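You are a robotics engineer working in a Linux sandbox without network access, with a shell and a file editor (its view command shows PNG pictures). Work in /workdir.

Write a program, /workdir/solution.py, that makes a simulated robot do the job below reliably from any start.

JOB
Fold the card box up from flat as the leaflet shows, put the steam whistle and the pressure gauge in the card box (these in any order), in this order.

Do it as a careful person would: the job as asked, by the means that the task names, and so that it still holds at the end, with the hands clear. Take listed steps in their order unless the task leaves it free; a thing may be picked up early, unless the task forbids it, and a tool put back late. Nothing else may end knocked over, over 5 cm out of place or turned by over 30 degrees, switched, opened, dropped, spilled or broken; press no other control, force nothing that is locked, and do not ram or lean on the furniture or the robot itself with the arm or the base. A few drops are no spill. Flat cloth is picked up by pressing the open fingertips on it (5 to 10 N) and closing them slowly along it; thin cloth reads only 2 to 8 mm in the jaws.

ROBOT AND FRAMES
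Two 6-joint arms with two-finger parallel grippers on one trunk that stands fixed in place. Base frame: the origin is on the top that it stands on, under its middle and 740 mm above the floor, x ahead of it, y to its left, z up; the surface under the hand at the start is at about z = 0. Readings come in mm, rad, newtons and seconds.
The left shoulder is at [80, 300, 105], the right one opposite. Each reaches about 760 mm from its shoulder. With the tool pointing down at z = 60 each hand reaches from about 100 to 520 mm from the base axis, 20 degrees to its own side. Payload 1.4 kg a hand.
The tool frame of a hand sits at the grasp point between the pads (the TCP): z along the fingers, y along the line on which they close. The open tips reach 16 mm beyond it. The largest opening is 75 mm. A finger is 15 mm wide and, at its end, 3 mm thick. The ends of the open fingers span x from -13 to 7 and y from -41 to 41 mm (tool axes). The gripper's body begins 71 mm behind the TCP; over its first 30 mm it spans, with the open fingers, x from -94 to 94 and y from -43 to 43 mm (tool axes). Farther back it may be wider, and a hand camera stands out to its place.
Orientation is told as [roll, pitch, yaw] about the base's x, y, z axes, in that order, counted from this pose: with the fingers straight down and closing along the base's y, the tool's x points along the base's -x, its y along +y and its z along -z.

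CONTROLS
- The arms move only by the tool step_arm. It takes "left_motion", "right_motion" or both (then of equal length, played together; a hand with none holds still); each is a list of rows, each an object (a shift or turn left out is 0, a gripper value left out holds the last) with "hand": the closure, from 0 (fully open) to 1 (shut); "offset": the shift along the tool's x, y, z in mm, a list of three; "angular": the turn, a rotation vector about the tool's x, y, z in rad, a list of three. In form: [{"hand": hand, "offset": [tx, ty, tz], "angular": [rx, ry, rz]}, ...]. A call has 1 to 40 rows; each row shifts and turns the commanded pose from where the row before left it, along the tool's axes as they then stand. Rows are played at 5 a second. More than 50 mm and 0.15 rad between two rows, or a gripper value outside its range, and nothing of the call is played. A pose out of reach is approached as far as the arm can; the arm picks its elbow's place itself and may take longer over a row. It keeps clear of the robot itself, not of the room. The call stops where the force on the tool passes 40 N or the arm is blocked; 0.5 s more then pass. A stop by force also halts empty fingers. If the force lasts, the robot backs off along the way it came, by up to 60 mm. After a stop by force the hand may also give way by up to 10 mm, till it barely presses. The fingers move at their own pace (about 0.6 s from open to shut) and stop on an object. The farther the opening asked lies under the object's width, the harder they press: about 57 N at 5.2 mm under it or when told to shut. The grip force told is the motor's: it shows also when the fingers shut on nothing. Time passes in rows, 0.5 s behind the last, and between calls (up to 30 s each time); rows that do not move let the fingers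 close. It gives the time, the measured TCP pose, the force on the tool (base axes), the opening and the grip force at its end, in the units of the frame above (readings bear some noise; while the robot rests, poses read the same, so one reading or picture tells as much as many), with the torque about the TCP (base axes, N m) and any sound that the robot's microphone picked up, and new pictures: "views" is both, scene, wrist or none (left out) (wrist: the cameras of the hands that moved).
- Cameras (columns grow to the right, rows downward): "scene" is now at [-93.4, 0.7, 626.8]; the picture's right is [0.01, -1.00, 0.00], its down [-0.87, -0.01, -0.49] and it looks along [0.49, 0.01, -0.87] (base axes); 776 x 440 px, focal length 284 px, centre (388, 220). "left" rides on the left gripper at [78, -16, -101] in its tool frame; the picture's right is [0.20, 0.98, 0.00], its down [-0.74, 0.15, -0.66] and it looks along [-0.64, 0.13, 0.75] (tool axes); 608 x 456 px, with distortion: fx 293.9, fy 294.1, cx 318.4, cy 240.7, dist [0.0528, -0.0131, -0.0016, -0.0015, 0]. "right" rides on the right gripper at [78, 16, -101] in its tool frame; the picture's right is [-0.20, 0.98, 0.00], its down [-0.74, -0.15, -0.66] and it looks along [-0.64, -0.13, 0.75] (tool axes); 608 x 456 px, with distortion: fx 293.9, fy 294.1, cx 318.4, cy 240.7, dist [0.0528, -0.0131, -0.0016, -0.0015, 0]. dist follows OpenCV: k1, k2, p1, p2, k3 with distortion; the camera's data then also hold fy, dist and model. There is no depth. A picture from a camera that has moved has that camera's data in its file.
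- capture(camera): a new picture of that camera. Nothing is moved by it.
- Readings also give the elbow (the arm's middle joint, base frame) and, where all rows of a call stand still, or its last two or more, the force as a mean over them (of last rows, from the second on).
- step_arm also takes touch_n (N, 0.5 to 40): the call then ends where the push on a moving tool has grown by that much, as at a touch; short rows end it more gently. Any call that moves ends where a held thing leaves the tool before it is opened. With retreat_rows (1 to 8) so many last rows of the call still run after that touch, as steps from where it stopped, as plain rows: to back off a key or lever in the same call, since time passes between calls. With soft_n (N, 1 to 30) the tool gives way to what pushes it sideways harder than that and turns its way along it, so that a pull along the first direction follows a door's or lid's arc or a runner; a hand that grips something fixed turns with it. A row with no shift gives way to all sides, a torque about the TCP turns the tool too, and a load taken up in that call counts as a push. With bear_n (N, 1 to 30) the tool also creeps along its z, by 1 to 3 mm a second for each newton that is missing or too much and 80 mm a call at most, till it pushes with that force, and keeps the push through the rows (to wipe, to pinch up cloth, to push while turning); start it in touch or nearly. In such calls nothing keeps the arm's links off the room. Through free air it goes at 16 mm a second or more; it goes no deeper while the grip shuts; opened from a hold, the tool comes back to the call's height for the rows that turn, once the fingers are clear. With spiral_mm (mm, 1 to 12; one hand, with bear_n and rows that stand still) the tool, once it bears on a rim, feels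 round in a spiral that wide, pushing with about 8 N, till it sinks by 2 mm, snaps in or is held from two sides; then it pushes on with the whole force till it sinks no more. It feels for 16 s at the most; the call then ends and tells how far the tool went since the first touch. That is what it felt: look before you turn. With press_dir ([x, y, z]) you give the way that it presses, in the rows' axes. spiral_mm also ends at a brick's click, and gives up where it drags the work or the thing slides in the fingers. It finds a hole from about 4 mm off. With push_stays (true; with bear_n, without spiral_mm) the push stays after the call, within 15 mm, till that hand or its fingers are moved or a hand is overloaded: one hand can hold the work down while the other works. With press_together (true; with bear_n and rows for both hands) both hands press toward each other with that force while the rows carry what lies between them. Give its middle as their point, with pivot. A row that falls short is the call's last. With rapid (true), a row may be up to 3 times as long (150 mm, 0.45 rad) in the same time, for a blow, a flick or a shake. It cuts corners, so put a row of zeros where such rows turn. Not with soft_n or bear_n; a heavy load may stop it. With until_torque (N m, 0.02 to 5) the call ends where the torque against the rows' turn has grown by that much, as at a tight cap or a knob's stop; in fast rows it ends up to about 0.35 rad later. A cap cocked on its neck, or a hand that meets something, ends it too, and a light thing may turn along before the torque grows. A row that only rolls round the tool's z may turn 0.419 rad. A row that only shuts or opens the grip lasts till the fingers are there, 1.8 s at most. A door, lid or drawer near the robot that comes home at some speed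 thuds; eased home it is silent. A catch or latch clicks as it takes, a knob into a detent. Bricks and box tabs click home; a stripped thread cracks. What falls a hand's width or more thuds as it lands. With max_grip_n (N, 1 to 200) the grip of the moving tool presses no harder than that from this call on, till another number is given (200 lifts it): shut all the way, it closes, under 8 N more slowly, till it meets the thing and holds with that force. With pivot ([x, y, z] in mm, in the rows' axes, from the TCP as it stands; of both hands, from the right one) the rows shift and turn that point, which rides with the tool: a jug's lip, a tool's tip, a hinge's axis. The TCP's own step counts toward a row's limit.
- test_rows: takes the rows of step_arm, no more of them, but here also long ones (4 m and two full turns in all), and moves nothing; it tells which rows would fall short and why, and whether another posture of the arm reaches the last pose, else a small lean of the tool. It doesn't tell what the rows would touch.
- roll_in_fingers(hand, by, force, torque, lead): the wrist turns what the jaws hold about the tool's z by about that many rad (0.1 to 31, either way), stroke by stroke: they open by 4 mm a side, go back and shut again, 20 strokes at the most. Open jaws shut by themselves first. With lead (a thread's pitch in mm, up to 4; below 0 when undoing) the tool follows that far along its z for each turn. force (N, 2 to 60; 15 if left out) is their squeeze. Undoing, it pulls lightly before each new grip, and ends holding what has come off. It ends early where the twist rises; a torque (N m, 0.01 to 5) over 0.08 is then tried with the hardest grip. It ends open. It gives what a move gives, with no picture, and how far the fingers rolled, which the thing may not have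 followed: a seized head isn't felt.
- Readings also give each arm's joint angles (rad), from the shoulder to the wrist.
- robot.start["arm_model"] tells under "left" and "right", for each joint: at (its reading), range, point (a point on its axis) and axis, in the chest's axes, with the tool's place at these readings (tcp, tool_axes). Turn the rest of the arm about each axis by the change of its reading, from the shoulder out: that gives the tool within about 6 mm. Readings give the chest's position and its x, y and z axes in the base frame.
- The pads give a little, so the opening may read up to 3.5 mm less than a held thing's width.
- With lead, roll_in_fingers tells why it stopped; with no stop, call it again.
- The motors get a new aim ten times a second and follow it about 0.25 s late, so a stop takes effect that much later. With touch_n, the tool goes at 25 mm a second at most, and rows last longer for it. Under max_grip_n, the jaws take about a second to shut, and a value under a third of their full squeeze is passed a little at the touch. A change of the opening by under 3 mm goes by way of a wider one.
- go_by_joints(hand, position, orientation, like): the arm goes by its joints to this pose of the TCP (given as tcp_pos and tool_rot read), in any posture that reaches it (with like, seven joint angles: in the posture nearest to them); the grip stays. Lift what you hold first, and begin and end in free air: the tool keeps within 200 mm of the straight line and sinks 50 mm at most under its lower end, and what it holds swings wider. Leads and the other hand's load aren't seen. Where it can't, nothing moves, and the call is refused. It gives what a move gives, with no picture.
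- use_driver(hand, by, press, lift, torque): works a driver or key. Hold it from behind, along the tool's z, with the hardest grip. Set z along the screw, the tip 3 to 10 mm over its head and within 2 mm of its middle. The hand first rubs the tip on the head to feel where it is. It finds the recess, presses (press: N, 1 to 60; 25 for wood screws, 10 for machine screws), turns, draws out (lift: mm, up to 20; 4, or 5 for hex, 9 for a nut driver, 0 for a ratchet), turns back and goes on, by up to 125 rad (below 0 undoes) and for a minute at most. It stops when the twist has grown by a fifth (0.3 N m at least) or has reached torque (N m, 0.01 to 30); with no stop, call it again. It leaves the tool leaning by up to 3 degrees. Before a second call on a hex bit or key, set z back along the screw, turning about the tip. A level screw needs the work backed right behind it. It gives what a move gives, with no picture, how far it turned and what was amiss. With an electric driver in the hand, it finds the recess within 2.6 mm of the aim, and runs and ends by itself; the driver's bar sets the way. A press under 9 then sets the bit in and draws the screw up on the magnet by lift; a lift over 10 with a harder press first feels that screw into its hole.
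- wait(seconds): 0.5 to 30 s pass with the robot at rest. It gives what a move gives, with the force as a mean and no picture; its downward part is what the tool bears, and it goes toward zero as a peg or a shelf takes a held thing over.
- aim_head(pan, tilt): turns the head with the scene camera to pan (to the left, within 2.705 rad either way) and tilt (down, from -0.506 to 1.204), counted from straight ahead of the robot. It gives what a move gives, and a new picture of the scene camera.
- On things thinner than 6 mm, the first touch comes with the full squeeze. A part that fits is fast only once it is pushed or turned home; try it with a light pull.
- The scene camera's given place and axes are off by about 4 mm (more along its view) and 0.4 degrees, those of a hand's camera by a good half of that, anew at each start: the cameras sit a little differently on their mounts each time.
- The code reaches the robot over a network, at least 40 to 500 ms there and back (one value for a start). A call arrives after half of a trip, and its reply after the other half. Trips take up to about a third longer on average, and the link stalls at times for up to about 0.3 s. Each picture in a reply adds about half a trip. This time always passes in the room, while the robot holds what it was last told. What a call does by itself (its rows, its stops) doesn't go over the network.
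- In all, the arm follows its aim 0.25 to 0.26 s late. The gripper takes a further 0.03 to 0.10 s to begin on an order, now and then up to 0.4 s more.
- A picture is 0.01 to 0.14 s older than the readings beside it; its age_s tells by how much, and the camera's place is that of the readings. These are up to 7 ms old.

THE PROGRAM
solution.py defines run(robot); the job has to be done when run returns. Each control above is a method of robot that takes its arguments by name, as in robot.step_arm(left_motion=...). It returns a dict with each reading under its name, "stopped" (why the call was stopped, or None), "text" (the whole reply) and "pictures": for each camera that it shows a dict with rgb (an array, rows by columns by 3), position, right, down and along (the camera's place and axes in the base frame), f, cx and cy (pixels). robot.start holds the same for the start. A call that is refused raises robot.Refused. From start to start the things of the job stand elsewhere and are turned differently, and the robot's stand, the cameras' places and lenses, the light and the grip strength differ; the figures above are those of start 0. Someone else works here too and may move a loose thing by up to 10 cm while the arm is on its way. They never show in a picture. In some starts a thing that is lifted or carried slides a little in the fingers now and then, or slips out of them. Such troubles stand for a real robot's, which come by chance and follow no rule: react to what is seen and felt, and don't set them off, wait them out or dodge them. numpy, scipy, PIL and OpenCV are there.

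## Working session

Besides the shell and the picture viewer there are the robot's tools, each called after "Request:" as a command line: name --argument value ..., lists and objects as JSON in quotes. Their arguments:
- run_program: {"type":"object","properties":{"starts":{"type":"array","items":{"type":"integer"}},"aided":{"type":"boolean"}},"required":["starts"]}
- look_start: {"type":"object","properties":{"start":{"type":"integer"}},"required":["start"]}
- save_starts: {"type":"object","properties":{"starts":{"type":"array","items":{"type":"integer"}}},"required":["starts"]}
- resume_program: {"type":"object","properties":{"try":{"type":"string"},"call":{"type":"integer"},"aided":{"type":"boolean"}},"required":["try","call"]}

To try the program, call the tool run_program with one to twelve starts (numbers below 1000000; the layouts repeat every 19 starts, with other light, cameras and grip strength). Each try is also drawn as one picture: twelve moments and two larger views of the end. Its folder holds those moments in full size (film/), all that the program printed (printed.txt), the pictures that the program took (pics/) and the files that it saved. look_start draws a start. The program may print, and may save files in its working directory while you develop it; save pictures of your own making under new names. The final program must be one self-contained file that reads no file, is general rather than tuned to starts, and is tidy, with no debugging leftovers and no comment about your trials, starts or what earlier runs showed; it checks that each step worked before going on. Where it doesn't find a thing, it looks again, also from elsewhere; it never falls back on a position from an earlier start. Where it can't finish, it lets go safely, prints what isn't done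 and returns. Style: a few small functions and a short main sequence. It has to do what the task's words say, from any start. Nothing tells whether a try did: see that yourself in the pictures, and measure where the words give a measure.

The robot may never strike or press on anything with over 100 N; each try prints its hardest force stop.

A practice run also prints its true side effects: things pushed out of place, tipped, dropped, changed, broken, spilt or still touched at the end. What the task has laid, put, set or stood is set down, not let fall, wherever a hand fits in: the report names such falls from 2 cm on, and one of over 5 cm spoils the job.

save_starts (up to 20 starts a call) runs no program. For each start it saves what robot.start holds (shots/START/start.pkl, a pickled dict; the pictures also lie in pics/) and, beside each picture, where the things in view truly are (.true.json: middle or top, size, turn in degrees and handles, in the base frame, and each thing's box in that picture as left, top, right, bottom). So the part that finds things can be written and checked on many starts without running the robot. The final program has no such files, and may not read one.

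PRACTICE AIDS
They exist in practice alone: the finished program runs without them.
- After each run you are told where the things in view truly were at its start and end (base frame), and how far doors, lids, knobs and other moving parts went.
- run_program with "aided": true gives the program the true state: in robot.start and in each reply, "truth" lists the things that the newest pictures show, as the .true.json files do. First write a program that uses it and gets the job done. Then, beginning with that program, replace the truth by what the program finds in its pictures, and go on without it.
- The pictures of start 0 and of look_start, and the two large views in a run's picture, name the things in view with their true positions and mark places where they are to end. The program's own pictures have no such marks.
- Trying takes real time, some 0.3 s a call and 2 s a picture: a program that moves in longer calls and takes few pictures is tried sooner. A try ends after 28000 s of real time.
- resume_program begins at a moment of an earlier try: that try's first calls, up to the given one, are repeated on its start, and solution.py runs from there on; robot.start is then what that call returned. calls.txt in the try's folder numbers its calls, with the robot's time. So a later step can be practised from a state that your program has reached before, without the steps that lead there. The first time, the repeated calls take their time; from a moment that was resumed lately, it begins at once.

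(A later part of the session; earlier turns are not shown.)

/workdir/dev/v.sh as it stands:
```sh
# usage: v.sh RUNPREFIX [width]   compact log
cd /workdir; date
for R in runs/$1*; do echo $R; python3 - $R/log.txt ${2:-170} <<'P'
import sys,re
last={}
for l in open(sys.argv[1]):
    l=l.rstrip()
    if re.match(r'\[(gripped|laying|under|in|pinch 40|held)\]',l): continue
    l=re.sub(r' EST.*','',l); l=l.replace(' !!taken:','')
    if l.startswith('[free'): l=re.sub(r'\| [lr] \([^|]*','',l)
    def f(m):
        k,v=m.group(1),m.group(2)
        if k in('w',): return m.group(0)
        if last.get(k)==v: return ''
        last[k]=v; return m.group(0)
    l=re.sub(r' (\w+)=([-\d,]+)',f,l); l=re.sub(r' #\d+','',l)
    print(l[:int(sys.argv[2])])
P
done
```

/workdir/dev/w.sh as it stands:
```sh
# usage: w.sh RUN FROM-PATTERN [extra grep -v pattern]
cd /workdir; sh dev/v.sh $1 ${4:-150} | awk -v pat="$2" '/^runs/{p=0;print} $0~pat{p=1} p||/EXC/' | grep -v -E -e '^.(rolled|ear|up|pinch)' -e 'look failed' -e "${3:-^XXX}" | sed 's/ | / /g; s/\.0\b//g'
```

```bash
cd /workdir; sh dev/w.sh 042 'MARK walls' '^.(behind|lay |swept|raised|open)' | head -170
```

```text
runs/042_start0
MARK walls 159
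[free lay] 223s F=90 efl=-39 efr=-39
[free lay] 240s N=89 enl=-29 enr=-29
[free ear] 258s enr=80
[free ear] 278s efr=92
[free ear] 308s enl=89 box=260,-4,2,-88,0
[free ear] 328s efl=91
MARK ears 218
[free] 362s F=80 efr=92 ir=13
[free] 377s enr=80 efr=92 or=35 tr=7 ir=14
[corner] 384s r (-3,-82,46) e(4,4,3) F(-0,-3,9) w=28 N=76 F=76 enr=143 efr=145 or=99 tr=23 ir=33 box=260,-3,2,-88,0
[over] 387s r (-4,-74,42) e(4,2,18) F(-1,-9,15) w=39 N=75 F=74 enr=145 efr=147 or=101 tr=50 ir=35
[low] 389s r (-4,-75,45) e(4,3,37) F(0,-8,24) w=36 N=74 enr=144 efr=146 tr=45 ir=43
[shut] 391s r (-3,-82,47) e(4,9,39) F(1,-5,24) w=17 N=73 F=73 enr=143 efr=144 tr=26 ir=64
[shut] 394s r (-4,-81,47) e(4,10,37) F(0,-5,18) w=14 N=70 F=70 enr=149 efr=149 or=104 tr=30 ir=58
[shut] 396s r (-3,-78,47) e(4,14,37) F(1,-2,17) w=7 N=64 F=64 enr=152 efr=152 or=110 tr=42 ir=33
[free] 400s N=72 F=72 enr=90 efr=92 or=63 tr=24 ir=32
[corner] 410s r (-6,-81,42) e(1,5,-1) F(0,1,7) w=28 N=71 F=71 enr=107 efr=108 tr=38 ir=47
[over] 413s r (-5,-70,43) e(2,5,19) F(-0,-7,14) w=40 N=72 F=72 enr=104 efr=104 or=94 tr=27 ir=72
[low] 415s r (-5,-73,43) e(3,5,35) F(-0,-8,24) w=36 N=73 F=73 enr=98 efr=98 or=93 tr=17 ir=90
[shut] 417s r (-5,-82,43) e(3,9,35) F(1,-5,23) w=21 N=74 F=74 enr=90 efr=90 or=90 tr=6 ir=114
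[shut] 419s r (-5,-81,33) e(3,10,23) F(1,-2,12) w=23 N=77 F=77 enr=89 efr=89 or=89 tr=24 ir=113
[shut] 422s r (-5,-84,34) e(3,7,25) F(0,-2,13) w=18 N=79 F=79 tr=31 ir=115
[shut] 424s r (-5,-87,25) e(2,5,15) F(1,3,9) w=12 N=81 F=81 enr=90 efr=90 or=90 tr=47 ir=123
[free] 429s enr=88 efr=88 or=63 tr=22 ir=69
[corner] 438s r (-5,-85,35) e(2,1,-9) F(1,1,4) w=28 enr=90 efr=92 or=89 tr=35 ir=98 box=260,-2,2,-88,0
[over] 440s r (-6,-72,23) e(2,4,-2) F(-2,-4,1) w=40 enr=92 or=91 tr=32 ir=100
[low] 443s r (-6,-75,7) e(2,2,-1) F(1,-1,1) w=35 enr=89 efr=89 or=88 tr=22 ir=118
[shut] 445s r (-3,-83,6) e(5,8,-2) F(2,9,1) w=36 N=82 F=82 or=87 tr=9 ir=124 box=262,-10,2,-89,0
[shut] 447s r (-4,-90,3) e(3,1,-6) F(2,10,-2) w=35 N=83 F=83 tr=10 ir=126 box=263,-18,2,-90,0
[shut] 450s r (-5,-102,4) e(3,-10,-5) F(1,1,-4) w=10 N=84 F=84 enr=90 efr=90 or=91 tr=55 ir=123 box=264,-18,2,-90,0
[free] 454s or=63 tr=19 ir=74
[free done] 465s |
[a pose was out of reach] 488s l (-4,163,14) e(0,0,0) F(1,2,16) w=43 N=88 F=88 enr=90 tl=2 il=33 or=70 tr=29 ir=94 box=263,-24,2,-89,0 !!left hand
[free recovered] 496s enr=89 efr=91 il=13 or=59 tr=25 ir=75 box=246,-50,2,-92,0
[free] 511s efl=72 box=238,-161,2,-88,0
[corner] 519s l (-10,93,26) e(-2,7,-18) F(-0,-1,2) w=28 N=92 F=86 enl=81 efl=76 box=237,-163,2,-88,0
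[a pose was out of reach] 520s l (-10,88,22) e(0,0,0) F(-0,4,0) w=42 N=90 enl=80 box=238,-163,2,-89,0 !!left hand out of reach:row 3 (row 3: the a
[free recovered] 522s |
[free done] 529s N=89 box=239,-151,2,-89,0
runs/042_start10
MARK walls 248
[free lay] 308s F=90 efl=-40 efr=-40
[free lay] 324s N=90 enl=-39 enr=-39
[free ear] 342s enr=89
[free ear] 362s efr=89
[free ear] 392s enl=92
[free ear] 412s efl=91
MARK ears 307
[free] 446s F=80 enr=88 tr=-2 ir=7 box=263,-4,2,87,0
[free] 462s F=81 ir=13
[free] 478s enr=89 efr=89 or=34 ir=13
[corner] 485s r (-7,-82,53) e(1,4,9) F(2,1,9) w=29 F=80 enr=102 efr=100 tr=28 ir=40 box=263,-3,2,87,0
[over] 487s r (-7,-66,28) e(0,10,4) F(-2,-1,0) w=40 F=81 enr=89 efr=89 or=86 tr=62 ir=68
[low] 490s r (-6,-66,9) e(1,12,1) F(0,0,-0) w=36 or=87 tr=55 ir=89
[shut] 492s r (-7,-81,8) e(1,10,1) F(1,9,1) w=12 F=82 enr=90 efr=90 or=90 tr=56 ir=120 box=263,-6,2,86,0
[shut] 494s r (-6,-82,11) e(2,9,2) F(-1,10,1) w=13 tr=55 box=263,-8,2,85,0
[shut] 497s r (-5,-82,12) e(3,9,3) F(1,10,2) w=13 N=83 F=83
[shut] 499s r (-5,-82,13) e(2,9,4) F(0,10,-0) w=13 tr=54 box=263,-9,2,85,0
[free] 503s enr=86 efr=86 or=52 tr=32 ir=70
[corner] 512s r (-10,-92,34) e(-2,-7,-10) F(-0,2,4) w=28 enr=88 efr=88 or=84 tr=43 ir=90 box=264,-8,2,86,0
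[over] 515s r (-12,-77,22) e(-4,-1,-2) F(-1,-1,1) w=40 N=83 F=83 tr=33 ir=100
[low] 517s r (-10,-77,9) e(-3,1,1) F(-2,-2,-0) w=35 enr=89 efr=89 or=86 tr=43
[shut] 519s r (-11,-89,8) e(-3,1,0) F(2,6,1) w=12 N=84 F=84 enr=90 efr=90 or=90 tr=54 ir=122
[shut] 522s r (-11,-91,10) e(-3,1,1) F(0,8,-0) w=12 tr=55 ir=120 box=264,-9,2,85,0
[shut] 524s r (-9,-90,12) e(-2,1,3) F(1,7,-0) w=12 tr=54 ir=121
[shut] 526s r (-9,-90,12) e(-1,1,3) F(1,6,-0) w=12 box=264,-10,2,85,0
[free] 530s enr=87 efr=88 or=52 tr=32 ir=72
[stopped in row 7 (right hand): the held ] 540s r (-10,-91,34) e(-2,-5,-9) F(0,-0,2) w=31 N=84 F=84 enr=88 efr=88 or=82 tr=35 ir=96 box=265,-8,2,8
[corner] 542s r (-11,-89,31) e(-4,-4,-13) F(-1,0,4) w=28 N=85 F=85 enr=89 efr=89 or=84 ir=102 box=264,-7,2,85,0
[stopped in row 10 (right hand): the held] 544s r (-12,-78,24) e(-4,-2,-0) F(1,1,-0) w=40 N=87 F=86 enr=88 efr=88 or=80 tr=20 ir=108 box=263,-7,2,
[stopped in row 3 (right hand): the held ] 546s l (-5,39,5) e(1,-7,2) F(1,-0,0) w=0 r (-10,-78,22) e(-3,-2,-2) F(-0,-0,-0) w=47 enl=91 or=61 tr=
[over] 547s r (-10,-73,19) e(-2,2,-6) F(-3,-2,0) w=47 or=64 tr=6 ir=96 box=265,4,2,85,0
[low] 548s r (-10,-77,13) e(-3,1,5) F(-0,-4,3) w=46 or=66 tr=15 ir=97
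[shut] 551s r (-9,-88,9) e(-2,3,1) F(0,2,0) w=46 or=50 tr=22 ir=101
[shut] 553s r (-9,-82,14) e(-1,9,4) F(-1,2,-0) w=46 enr=89 efr=89 or=55 tr=17 ir=97
[shut] 555s r (-9,-82,14) e(-1,9,4) F(-0,1,0) w=46 or=54 ir=96
[shut] 558s r (-9,-82,14) e(-1,9,5) F(0,2,0) w=46 or=56 tr=16
[free] 562s or=52 tr=19 ir=72
[free done] 573s box=264,5,2,85,0
[free] 599s F=84 tl=2 il=8
[free] 615s efl=91 ol=35 tl=8 il=9
[corner] 621s l (-8,80,46) e(-0,-6,3) F(1,0,8) w=28 enl=105 efl=97 tl=47 il=27 box=263,3,2,84,0
[over] 624s l (-9,66,26) e(-2,-9,2) F(-1,2,3) w=40 N=87 F=85 enl=97 efl=94 tl=90 il=30
[low] 626s l (-7,68,10) e(0,-10,2) F(-2,1,3) w=35 F=86 enl=92 efl=92 ol=90 tl=98 il=46
[shut] 628s l (-6,81,12) e(2,-10,5) F(2,-6,4) w=11 enl=90 efl=90 tl=70 il=109
[free] 632s |
[home] 639s l (-2,93,48) e(-2,3,-3) F(2,1,11) w=60 F=87 enl=89 efl=84 ol=47 tl=58 il=65
[home] 641s l (-5,94,45) e(-5,4,-6) F(2,0,20) w=60 ol=46 tl=63 il=60
[free home] 644s tl=52
[free done] 652s tr=18 ir=70 box=261,1,2,83,0
runs/042_start15
MARK walls 164
[free lay] 249s F=89 efl=-37 efr=-37
[free lay] 266s N=91 enl=-36 enr=-36
[free ear] 286s enr=92
[free ear] 307s efr=88
[free ear] 339s enl=93
[free ear] 360s F=81 efl=92
MARK ears 223
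[free] 397s N=79 enr=88 ir=10 box=256,1,2,89,0 !!the right forearm lean:
[free] 414s enr=92 efr=88 or=35 tr=8 ir=10
[corner] 421s r (-5,-81,48) e(3,4,5) F(0,-0,10) w=29 N=75 F=75 enr=137 efr=137 or=98 tr=27 ir=28 box=256,2,2,89,0
[over] 424s r (-6,-70,42) e(2,6,17) F(-1,-7,14) w=39 enr=143 efr=143 or=100 tr=53 ir=32
[low] 426s r (-6,-67,43) e(1,10,35) F(-0,-7,23) w=35 tr=51 ir=35 box=256,3,2,89,0
[shut] 428s r (-6,-77,46) e(2,14,39) F(0,-3,23) w=15 enr=145 efr=145 tr=47 ir=40
[stopped in row 5 (right hand): the force on the tool passed ] 430s r (-7,-75,51) e(0,0,0) F(1,-2,3) w=14 N=74 F=74 enr=138 efr=137 tr=51 ir=28
[free recovered] 436s N=73 F=72 enr=92 efr=88 or=61 tr=27 ir=20 box=261,52,2,87,0
[free done] 441s or=58
[free] 471s F=81 ol=-2 il=11 box=261,92,3,85,1
[free] 488s enl=93 efl=92 ol=38 il=12 ir=82
[corner] 496s l (-7,76,53) e(0,-9,9) F(0,-0,9) w=28 enl=108 efl=108 tl=28 il=43 tr=53 ir=89 box=259,89,2,85,0
[over] 498s l (-9,61,28) e(-2,-14,4) F(-2,0,3) w=40 enl=95 efl=95 ol=91 tl=70 il=65 or=86
[low] 500s l (-9,60,9) e(-1,-18,1) F(-2,-1,-0) w=36 enl=89 efl=89 ol=87 tl=68 il=80 box=260,89,2,85,0
[shut] 503s l (-8,74,9) e(-1,-17,1) F(1,-11,-0) w=12 N=83 F=83 enl=90 efl=90 ol=90 tl=63 il=114 tr=52 ir=90 box=260,90,2,86,0
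[shut] 505s l (-9,78,10) e(-2,-13,1) F(1,-13,-1) w=13 tl=59 il=117 tr=53 ir=89 box=260,95,2,86,0
[shut] 508s l (-9,78,10) e(-2,-13,1) F(1,-12,-2) w=12 tr=54 ir=88 box=260,96,2,87,0
[shut] 510s l (-8,78,11) e(-0,-13,1) F(0,-12,-2) w=12 tl=58 il=119 box=260,96,2,86,0
[free] 515s enl=87 efl=87 ol=52 tl=36 il=69 tr=55 ir=87 box=260,95,2,86,0
[corner] 525s l (-8,88,34) e(-0,2,-10) F(0,-0,2) w=28 enl=88 efl=88 ol=83 tl=48 il=85 tr=50 ir=91 box=259,90,2,86,0
[over] 527s l (-6,70,24) e(2,-5,0) F(-1,2,1) w=40 N=84 F=84 ol=84 tl=45 il=90 or=85
[low] 529s l (-7,70,10) e(1,-7,2) F(-2,1,-0) w=35 enl=89 efl=89 ol=86 tl=47 il=97
[shut] 532s l (-7,83,8) e(1,-8,1) F(2,-8,0) w=12 enl=90 efl=90 ol=90 tl=54 il=122
[shut] 534s l (-7,87,10) e(0,-4,0) F(2,-9,-2) w=12 tl=55 il=121 tr=49 ir=93 box=260,94,2,87,0
[shut] 537s l (-7,87,11) e(1,-4,2) F(-1,-9,-2) w=12 |
[shut] 540s l (-6,88,12) e(2,-3,2) F(-0,-9,-1) w=12 |
[free] 544s enl=88 efl=88 ol=52 tl=36 il=71
[corner] 554s l (-10,89,34) e(-2,3,-10) F(-0,-0,1) w=28 enl=88 efl=88 ol=81 tl=44 il=86 tr=47 ir=94 box=259,90,2,87,0
[over] 556s l (-7,71,26) e(1,-5,2) F(-1,3,1) w=40 ol=83 il=90
[low] 558s l (-8,70,10) e(-0,-7,2) F(-1,1,-0) w=35 N=85 enl=89 efl=89 ol=85 tl=46 il=97
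[shut] 561s l (-9,84,8) e(-1,-7,1) F(1,-9,0) w=12 F=85 enl=90 efl=90 ol=90 tl=53 il=123
[shut] 563s l (-8,87,10) e(-1,-5,0) F(1,-11,-1) w=13 tl=55 il=120 box=260,93,2,87,0
[shut] 566s l (-7,88,9) e(0,-3,-0) F(1,-10,-1) w=13 ir=95 box=260,94,2,87,0
[shut] 568s l (-7,88,11) e(1,-3,2) F(2,-10,-2) w=12 tr=46 ir=96 box=260,94,2,88,0
[free] 572s enl=88 efl=88 ol=52 tl=36 il=72
[free done] 584s enr=87 or=58 tr=34 ir=59 box=258,85,2,88,0
runs/042_start9
MARK walls 156
[free lay] 228s F=90 efl=-40 efr=-40
[free lay] 245s N=90 enl=-39 enr=-39
[free ear] 263s enr=86
[free ear] 283s efr=89
[free ear] 314s enl=88
[free ear] 334s efl=92
MARK ears 215
[free] 368s F=79 efl=91 ir=6
[free] 385s F=80 efr=89 ir=16
[free] 400s enr=86 efr=89 or=39 ir=16
[stopped in row 5 (right hand): the held ] 408s r (-11,-92,31) e(-3,-6,-13) F(-1,-0,-1) w=31 enr=86 efr=89 or=58 ir=-3
[corner] 409s r (-11,-92,30) e(-4,-6,-14) F(-1,-2,3) w=28 or=59 ir=-2 box=255,-4,2,-91,0
[over] 412s r (-9,-69,26) e(-1,6,2) F(-1,-2,0) w=40 enr=89 or=88 tr=2 ir=3
[low] 414s r (-9,-70,20) e(-1,7,12) F(-2,-3,5) w=35 enr=90 efr=90 or=90 tr=6 ir=13
[shut] 416s r (-7,-88,21) e(1,3,14) F(-0,-0,6) w=9 enr=88 efr=89 or=84 tr=4 ir=7
[free] 421s enr=86 efr=88 or=66 tr=2 ir=4
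[corner] 430s r (-3,-90,32) e(5,-5,-11) F(1,-1,1) w=28 N=76 F=76 enr=86 efr=89 or=71 tr=-2 ir=-4 box=256,-2,2,-91,0
[over] 433s r (-4,-71,26) e(3,4,2) F(-2,-3,1) w=40 enr=89 or=89
[low] 435s r (-4,-72,21) e(3,5,13) F(-1,-3,5) w=35 enr=91 efr=91 or=91 tr=5 ir=10
[shut] 437s r (-4,-89,21) e(4,2,14) F(0,-0,7) w=8 enr=89 efr=89 or=87 tr=2 ir=7
[free] 441s enr=86 or=69 tr=2 ir=3
[corner] 450s r (-6,-91,29) e(1,-5,-14) F(0,-1,0) w=28 N=72 F=72 enr=86 efr=89 or=67 ir=-3 box=256,-1,2,-90,0
[over] 453s r (-6,-72,26) e(2,4,2) F(-2,-4,1) w=40 enr=90 efr=90 or=91 ir=3
[low] 455s r (-6,-73,21) e(1,5,13) F(-1,-3,5) w=36 enr=95 efr=95 or=92 tr=7 ir=14
[stopped in row 5 (right hand): the held ] 456s r (-6,-92,24) e(1,-1,17) F(-0,-1,0) w=12 enr=88 efr=88 or=85 tr=2 ir=7 box=256,-3,2,-90,0
[shut] 458s r (-6,-92,23) e(2,-1,16) F(-0,-2,14) w=9 ir=5 box=256,-2,2,-90,0
[free] 462s or=68 tr=2 ir=3
[free done] 474s or=55 box=255,-1,2,-90,0
[free] 501s F=74 efl=92
[free] 518s F=76 il=9
[free] 533s enl=88 efl=92 ol=39 tl=3 il=10
```

```bash
cd /workdir && ls -la . src dev | head -100 && wc -l src/*.py dev/e26.py dev/e25.py dev/dbg.py && cat dev/mk.sh dev/w.sh
```

```text
.:
total 100
drwxr-xr-x  9 agent agent  4096 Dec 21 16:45 .
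drwxr-xr-x 22 root  root   4096 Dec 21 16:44 ..
drwxr-xr-x  2 agent agent  4096 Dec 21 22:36 __pycache__
drwxr-xr-x  2 agent agent  4096 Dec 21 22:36 dev
drwxr-xr-x  2 agent agent  4096 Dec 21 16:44 pics
drwxr-xr-x 72 agent agent  4096 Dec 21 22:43 runs
drwxr-xr-x 21 agent agent  4096 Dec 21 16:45 shots
-rw-r--r--  1 agent agent 61776 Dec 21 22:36 solution.py
drwxr-xr-x  2 agent agent  4096 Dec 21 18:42 src
drwxr-xr-x  3 agent agent  4096 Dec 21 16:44 start0

dev:
total 200
drwxr-xr-x 2 agent agent 4096 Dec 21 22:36 .
drwxr-xr-x 9 agent agent 4096 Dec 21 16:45 ..
-rw-r--r-- 1 agent agent 3889 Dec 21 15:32 base.py
-rw-r--r-- 1 agent agent 5825 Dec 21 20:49 dbg.py
-rw-r--r-- 1 agent agent 1734 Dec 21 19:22 dry.py
-rw-r--r-- 1 agent agent 1221 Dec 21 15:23 e1.py
-rw-r--r-- 1 agent agent 3187 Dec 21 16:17 e10.py
-rw-r--r-- 1 agent agent 1955 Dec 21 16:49 e11.py
-rw-r--r-- 1 agent agent  135 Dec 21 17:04 e12.py
-rw-r--r-- 1 agent agent  285 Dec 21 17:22 e13.py
-rw-r--r-- 1 agent agent  250 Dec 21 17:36 e14.py
-rw-r--r-- 1 agent agent  277 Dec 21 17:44 e15.py
-rw-r--r-- 1 agent agent  555 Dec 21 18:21 e16.py
-rw-r--r-- 1 agent agent  113 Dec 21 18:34 e17.py
-rw-r--r-- 1 agent agent  987 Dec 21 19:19 e18.py
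-rw-r--r-- 1 agent agent 4976 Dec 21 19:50 e19.py
-rw-r--r-- 1 agent agent 1182 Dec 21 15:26 e2.py
-rw-r--r-- 1 agent agent  577 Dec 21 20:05 e20.py
-rw-r--r-- 1 agent agent 2299 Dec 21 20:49 e21.py
-rw-r--r-- 1 agent agent 5967 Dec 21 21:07 e22.py
-rw-r--r-- 1 agent agent 7319 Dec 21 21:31 e23.py
-rw-r--r-- 1 agent agent 7739 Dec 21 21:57 e24.py
-rw-r--r-- 1 agent agent 8305 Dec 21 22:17 e25.py
-rw-r--r-- 1 agent agent 7940 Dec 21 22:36 e26.py
-rw-r--r-- 1 agent agent  450 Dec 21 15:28 e3.py
-rw-r--r-- 1 agent agent 1240 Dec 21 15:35 e4.py
-rw-r--r-- 1 agent agent 1372 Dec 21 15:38 e5.py
-rw-r--r-- 1 agent agent 1605 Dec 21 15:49 e6.py
-rw-r--r-- 1 agent agent 1289 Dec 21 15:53 e7.py
-rw-r--r-- 1 agent agent 2276 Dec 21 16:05 e8.py
-rw-r--r-- 1 agent agent 3015 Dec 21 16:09 e9.py
-rw-r--r-- 1 agent agent 3140 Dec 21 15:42 fit0.py
-rw-r--r-- 1 agent agent  682 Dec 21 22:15 hull.py
-rw-r--r-- 1 agent agent 1376 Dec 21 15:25 kin.py
-rw-r--r-- 1 agent agent  160 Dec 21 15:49 last.sh
-rw-r--r-- 1 agent agent  914 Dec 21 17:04 lib.py
-rw-r--r-- 1 agent agent  314 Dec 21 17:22 mk.sh
-rw-r--r-- 1 agent agent  555 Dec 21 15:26 mont.py
-rw-r--r-- 1 agent agent  662 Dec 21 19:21 v.sh
-rw-r--r-- 1 agent agent  306 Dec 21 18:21 view.sh
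-rw-r--r-- 1 agent agent 1749 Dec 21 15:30 viz.py
-rw-r--r-- 1 agent agent  258 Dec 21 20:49 w.sh

src:
total 68
drwxr-xr-x 2 agent agent  4096 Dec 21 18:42 .
drwxr-xr-x 9 agent agent  4096 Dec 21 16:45 ..
-rw-r--r-- 1 agent agent  2849 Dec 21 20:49 a_geom.py
-rw-r--r-- 1 agent agent  6114 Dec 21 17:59 b_arm.py
-rw-r--r-- 1 agent agent  4890 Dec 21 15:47 c_card.py
-rw-r--r-- 1 agent agent 10364 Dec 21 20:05 d_world.py
-rw-r--r-- 1 agent agent  8625 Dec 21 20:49 e_move.py
-rw-r--r-- 1 agent agent 15169 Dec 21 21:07 f_fold.py
   81 src/a_geom.py
  116 src/b_arm.py
  102 src/c_card.py
  190 src/d_world.py
  172 src/e_move.py
  321 src/f_fold.py
  137 dev/e26.py
  146 dev/e25.py
   87 dev/dbg.py
 1352 total
# usage: mk.sh eN [run call]
cd /workdir; cat src/[a-y]_*.py dev/dbg.py dev/$1.py > solution.py
if [ -n "$2" ]; then python3 -c "
import base64,zlib,glob
print('SAVED =', base64.b64encode(zlib.compress(open(glob.glob('runs/$2*/mark_$3.pkl')[0],'rb').read())))" >> solution.py; fi
python3 -m py_compile solution.py
# usage: w.sh RUN FROM-PATTERN [extra grep -v pattern]
cd /workdir; sh dev/v.sh $1 ${4:-150} | awk -v pat="$2" '/^runs/{p=0;print} $0~pat{p=1} p||/EXC/' | grep -v -E -e '^.(rolled|ear|up|pinch)' -e 'look failed' -e "${3:-^XXX}" | sed 's/ | / /g; s/\.0\b//g'
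```

```bash
cd /workdir && cat src/a_geom.py src/b_arm.py src/c_card.py
```

```text
import contextlib
import re

import cv2
import numpy as np
from scipy.spatial.transform import Rotation

# Lengths are in mm and forces in N. Angles are in rad, except fold angles and
# hand attitudes, which are in degrees.
LEFT, RIGHT = 1, -1
NAME = {LEFT: "left", RIGHT: "right"}
UP = np.array([0.0, 0.0, 1.0])
TOOL_DOWN = np.diag([-1.0, 1.0, -1.0])


class Trouble(Exception):
    """A step that could not be brought to its end."""


def vec(*values):
    return np.array(values, float)


def turn(vector):
    return cv2.Rodrigues(np.asarray(vector, float))[0]


def turn_vector(matrix):
    return Rotation.from_matrix(matrix).as_rotvec()


def attitude(yaw, pitch=0.0, roll=0.0):
    """Tool axes: yaw is where the fingers' sloping side points, pitch leans the tips that way."""
    return Rotation.from_euler("xyz", [roll, -pitch, yaw], degrees=True).as_matrix() @ TOOL_DOWN


def heading_of(tool):
    return np.degrees(np.arctan2(-tool[1, 0], -tool[0, 0]))


def wrap(angle, period=2 * np.pi):
    return (angle + period / 2) % period - period / 2


class Camera:
    """A picture and the place that it was taken from."""

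    def __init__(self, picture, position=None, axes=None):
        self.picture = picture
        self.rgb = picture["rgb"]
        self.position = np.array(picture["position"], float) if position is None else position
        self.axes = np.array([picture[k] for k in ("right", "down", "along")], float) if axes is None else axes
        self.focal = vec(picture["f"], picture.get("fy", picture["f"]))
        self.centre = vec(picture["cx"], picture["cy"])
        self.dist = np.array(picture.get("dist", [0] * 5), float)

    def project(self, points):
        local = (np.asarray(points, float) - self.position) @ self.axes.T
        depth = np.maximum(local[..., 2], 1.0)
        x, y = local[..., 0] / depth, local[..., 1] / depth
        k1, k2, p1, p2 = self.dist[:4]
        r2 = np.minimum(x * x + y * y, 2.5)
        gain = 1 + k1 * r2 + k2 * r2 * r2
        bent = np.stack([x * gain + 2 * p1 * x * y + p2 * (r2 + 2 * x * x),
                         y * gain + 2 * p2 * x * y + p1 * (r2 + 2 * y * y)], -1)
        return np.where(local[..., 2:] > 5, np.clip(bent, -9, 9) * self.focal + self.centre, -1e4)

    def rays(self, pixels):
        ideal = (np.asarray(pixels, float).reshape(-1, 1, 2) - self.centre) / self.focal
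        ideal = cv2.undistortPoints(ideal, np.eye(3), self.dist).reshape(-1, 2)
        return np.c_[ideal, np.ones(len(ideal))] @ self.axes

    def on_plane(self, pixels, height):
        rays = self.rays(pixels)
        return self.position + rays * ((height - self.position[2]) / np.minimum(rays[:, 2:], -1e-3))

    def inside(self, pixels, margin=4):
        size = np.array(self.rgb.shape[1::-1])
        return ((pixels > margin) & (pixels < size - 1 - margin)).all(-1)


# ---------------------------------------------------------------- arms

JOINTS = [0, 1, 3, 4, 5, 6]
STIFFNESS = vec(80, 80, 80, 10, 10, 10) * 1000      # N mm per rad
FRICTION_LAG = np.radians([0.25, 0.58, 0.54, 0.33, 0.48, 0.43])
OPENING = 75.0
TIP = vec(0, 0, 16)                                 # middle of the fingertips' end, tool axes


class Arm:
    """Kinematics of one arm, with what it reads and what it was last told."""

    def __init__(self, start, side):
        self.side, self.name = side, NAME[side]
        model = start["arm_model"][self.name]
        chest, origin = np.array(start["chest axes"]).T, np.array(start["chest position"])
        self.home = np.array(model["at"])[JOINTS]
        self.range = np.array(model["range"])[JOINTS]
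        self.points = np.array(model["point"])[JOINTS] @ chest.T + origin
        axes = np.array(model["axis"])[JOINTS] @ chest.T
        self.axes = axes / np.linalg.norm(axes, axis=1, keepdims=True)
        self.tcp = chest @ model["tcp"] + origin
        self.tool = Rotation.from_matrix(chest @ np.array(model["tool_axes"]).T).as_matrix()
        self.joints, self.aim, self.meant = self.home.copy(), self.home.copy(), self.home.copy()
        self.lag, self.trim = np.zeros(6), np.zeros(6)
        self.width, self.gap, self.force = OPENING, OPENING, np.zeros(3)
        self.load = np.zeros((2, 3))
        self.mount, self.adrift = None, False

    def chain(self, joints):
        """TCP, tool axes, and a point and the axis of every joint."""
        rotation, shift, points, axes = np.eye(3), np.zeros(3), [], []
        for point, axis, angle in zip(self.points, self.axes, joints - self.home):
            points.append(rotation @ point + shift)
            axes.append(rotation @ axis)
            step = turn(axis * angle)
            shift = shift + rotation @ (point - step @ point)
            rotation = rotation @ step
        return rotation @ self.tcp + shift, rotation @ self.tool, np.array(points), np.array(axes)

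    def tip(self, joints):
        tcp, tool = self.chain(joints)[:2]
        return tcp + tool @ TIP, tool

    def solve(self, tip, tool, joints, limits):
        """Joint angles for a pose of the fingertips, and the miss. At a joint's limit the tool's attitude yields."""
        for _ in range(30):
            tcp, now, points, axes = self.chain(joints)
            here = tcp + now @ TIP
            error = np.r_[tip - here, turn_vector(tool @ now.T)]
            jacobian, free = np.r_[np.cross(axes, here - points).T, axes.T], np.ones(6, bool)
            for weight in (vec(1, 1, 1, 100, 100, 100), vec(1, 1, 1, 30, 30, 30)):
                scaled = jacobian * free * weight[:, None]
                step = np.linalg.solve(scaled.T @ scaled + 9 * np.eye(6), scaled.T @ (error * weight))
                free &= np.where(step > 0, joints < limits[:, 1], joints > limits[:, 0])
                if free.all():
                    break
            if np.abs(step).max() < 2e-4:
                break
            joints = np.clip(joints + step * min(1, 0.4 / np.abs(step).max()), *limits.T)
        return joints, np.linalg.norm(error * vec(1, 1, 1, 30, 30, 30))

    def give(self, joints, force, torque=(0, 0, 0)):
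        """How far the soft joints must be led for the fingertips to push with a force."""
        tcp, tool, points, axes = self.chain(joints)
        return (np.cross(axes, tcp + tool @ TIP - points) @ force + axes @ torque) / STIFFNESS

    def read(self, reply):
        self.joints = np.array(reply[self.name + "_joint angles"])[JOINTS]
        self.width = reply[self.name + "_width"]
        self.force = np.array(reply[self.name + "_force"])

    def lead(self, joints, force, torque):
        """The aim that brings the joints, against their friction and softness, to these angles under this load."""
        step = joints - self.meant
        self.lag = np.clip(self.lag + 3 * step, -FRICTION_LAG, FRICTION_LAG)
        self.trim = self.trim * np.exp(-np.abs(step).max() / 0.3)
        self.meant, self.load = joints, np.array([force, torque])
        return np.clip(joints + self.lag + self.trim + self.give(joints, force, torque), *(self.range + (0.02, -0.02)).T)

    def let_be(self):
        """After a call that was cut short, take the aim from the readings."""
        self.meant, self.aim, self.adrift = self.joints.copy(), self.joints.copy(), True
        self.lag, self.trim, self.load = np.zeros(6), np.zeros(6), np.zeros((2, 3))

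    def rows_needed(self, aim):
        (p0, r0), (p1, r1) = self.chain(self.aim)[:2], self.chain(aim)[:2]
        return 1 + int(max(np.linalg.norm(p1 - p0) / 45, np.linalg.norm(turn_vector(r0.T @ r1)) / 0.14))

    def row_to(self, aim, gap):
        (p0, r0), (p1, r1) = self.chain(self.aim)[:2], self.chain(aim)[:2]
        self.aim, self.gap = aim, gap
        return {"offset": (r0.T @ (p1 - p0)).tolist(), "angular": turn_vector(r0.T @ r1).tolist(),
                "hand": float(np.clip(1 - gap / OPENING, 0, 1))}


def finger_rims(width):
    """Points along the long edges of both fingers, in tool axes."""
    sections = np.array([(-72, -94, 27), (-42, -52, 17), (-20, -32, 8), (14, -4, 3)])
    return np.array([(x, side * (width / 2 + y), z) for z in np.arange(14, -72, -2) for side in (1, -1)
                     for x in (7, np.interp(z, *sections.T[:2])) for y in (0, np.interp(z, *sections.T[::2]))])


def hand_hulls(width):
    """Convex pieces of a hand in tool axes, the two fingers' first."""
    hulls = []
    for sections in ([(14, -4, 3), (-20, -32, 8)], [(-20, -32, 8), (-42, -52, 17), (-72, -94, 27)]):
        for side in (1, -1):
            hulls.append([(x, side * (width / 2 + y), z) for z, back, thick in sections
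                          for x in (7, back) for y in (0, thick)])
    hulls.append([(x, y, z) for x in (8, -96) for y in (-50, 50) for z in (-70, -106)])
    hulls.append([(x, y, z) for x in (-12, -78) for y in (-32, 32) for z in (-106, -225)])
    hulls.append([(x, y, z) for x in (0, 108) for y in (-30, 30) for z in (-96, -132)])
    return [np.array(hull, float) for hull in hulls]


# ---------------------------------------------------------------- the blank
# The box's own frame: origin under the floor's middle, x across, y along, z up.

THICK = 3.0
HALF_WIDTH, HALF_LENGTH = 61.5, 93.2
WALL_EDGE, EAR_CREASE, TOP_CREASE, INNER_CREASE, INNER_EDGE = 109.5, 90.0, 141.3, 148.0, 194.3
NEAR, FAR = -1, 1
WALLS = [("wall", s) for s in (NEAR, FAR)]
EARS = [("ear", s, t) for t in (LEFT, RIGHT) for s in (NEAR, FAR)]
ENDS = [(part, t) for t in (LEFT, RIGHT) for part in ("outer", "top", "inner")]
HINGES = WALLS + EARS + ENDS
PANELS = ["floor"] + HINGES


def describe(panel):
    """A panel's parent, a point and the axis of its crease, its outline and its cut edges, all laid flat."""
    if panel == "floor":
        outline = [(s * HALF_WIDTH, t * HALF_LENGTH) for s, t in ((1, 1), (-1, 1), (-1, -1), (1, -1))]
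        slot = [(19.5, 84.5), (19.5, 89.1), (45.2, 89.1), (45.2, 84.5), (19.5, 84.5)]
        cuts = [(vec(*slot[::s * t][i]) * (s, t), vec(*slot[::s * t][i + 1]) * (s, t))
                for s in (1, -1) for t in (1, -1) for i in range(4)]
        return None, None, None, np.array(outline), cuts
    kind, s, t = panel[0], panel[1], panel[-1]
    if kind == "wall":
        parent, mirror, cut = "floor", (s, 1), [1]
        outline = [(HALF_WIDTH, -EAR_CREASE), (WALL_EDGE, -EAR_CREASE), (WALL_EDGE, EAR_CREASE), (HALF_WIDTH, EAR_CREASE)]
    elif kind == "ear":
        parent, mirror, cut = ("wall", s), (s, t), [1, 2, 3, 5]
        outline = [(64.9, EAR_CREASE), (107.5, EAR_CREASE), (105.4, 122.4), (91.6, 147.5), (68, 147.5), (64.9, 143.5)]
    else:
        parent, mirror, cut, y0, y1, x0, x1 = {
            "outer": ("floor", (1, t), [1, 3], HALF_LENGTH, TOP_CREASE, 63, 63),
            "top": (("outer", t), (1, t), [], TOP_CREASE, INNER_CREASE, 59.1, 58.7),
            "inner": (("top", t), (1, t), [1, 2, 3], INNER_CREASE, INNER_EDGE, 58.7, 55.9)}[kind]
        outline = [(-x0, y0), (x0, y0), (x1, y1), (-x1, y1)]
    cuts = [(outline[i], outline[(i + 1) % len(outline)]) for i in cut]
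    if kind == "inner":
        tab = INNER_EDGE + 3.1
        cuts[1:2] = [((a, y), (b, y)) for a, b, y in ((55.9, 46, INNER_EDGE), (41, 24, tab), (18, -18, INNER_EDGE),
                                                     (-24, -41, tab), (-46, -55.9, INNER_EDGE))]
    cuts = [(vec(*a) * mirror, vec(*b) * mirror)[::mirror[0] * mirror[1]] for a, b in cuts]
    outline = (np.array(outline, float) * mirror)[::mirror[0] * mirror[1]]
    if kind == "wall":
        return parent, vec(s * HALF_WIDTH, 0, THICK / 2), vec(0, -s, 0), outline, cuts
    return parent, vec(0, np.abs(outline[:, 1]).min() * t, THICK / 2), vec(t, 0, 0), outline, cuts


SHAPE = {panel: describe(panel) for panel in PANELS}


def edge_samples(spacing=4.0):
    """Points along all cut edges: their panel's number, place, and the edge's direction."""
    samples = []
    for number, panel in enumerate(PANELS):
        for a, b in SHAPE[panel][4]:
            length = np.linalg.norm(b - a)
            count = max(1, int(length / spacing))
            samples += [(number, *(a + (b - a) * (i + 0.5) / count), *((b - a) / length)) for i in range(count)]
    samples = np.array(samples)
    return samples[:, 0].astype(int), samples[:, 1:3], samples[:, 3:5]


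EDGE_PANEL, EDGE_POINT, EDGE_ALONG = edge_samples()


def carried_by(panel):
    return [] if panel == "floor" else [panel] + carried_by(SHAPE[panel][0])


CARRIES = np.array([[hinge in carried_by(panel) for hinge in HINGES] for panel in PANELS])


def panel_frames(folds, rotation=np.eye(3), origin=np.zeros(3)):
    """For every panel the turn and shift that take it from the flat blank to its place."""
    frames = {"floor": (rotation, origin)}
    for panel in HINGES:
        parent, point, axis = SHAPE[panel][:3]
        bend, (rotation, origin) = turn(axis * np.radians(folds.get(panel, 0))), frames[parent]
        frames[panel] = rotation @ bend, origin + rotation @ (point - bend @ point)
    return frames


def within(outline, points, margin=0.0):
    along = np.roll(outline, -1, 0) - outline
    along /= np.linalg.norm(along, axis=1, keepdims=True)
    offset = points[..., None, :2] - outline
    return (along[:, 0] * offset[..., 1] - along[:, 1] * offset[..., 0] > -margin).all(-1)


def hidden(frames, eye, points, owners):
    """Which points lie behind another panel, seen from the eye."""
    covered = np.zeros(len(points), bool)
    for number, panel in enumerate(PANELS):
        rotation, origin = frames[panel]
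        start = (eye - origin) @ rotation - UP * THICK / 2
        end = (points - origin) @ rotation - UP * THICK / 2
        crosses = (end[:, 2] * np.sign(start[2]) < -1) & (owners != number)
        share = start[2] / np.where(crosses, start[2] - end[:, 2], 1)
        covered |= crosses & within(SHAPE[panel][3], start + (end - start) * share[:, None], 2)
    return covered
```

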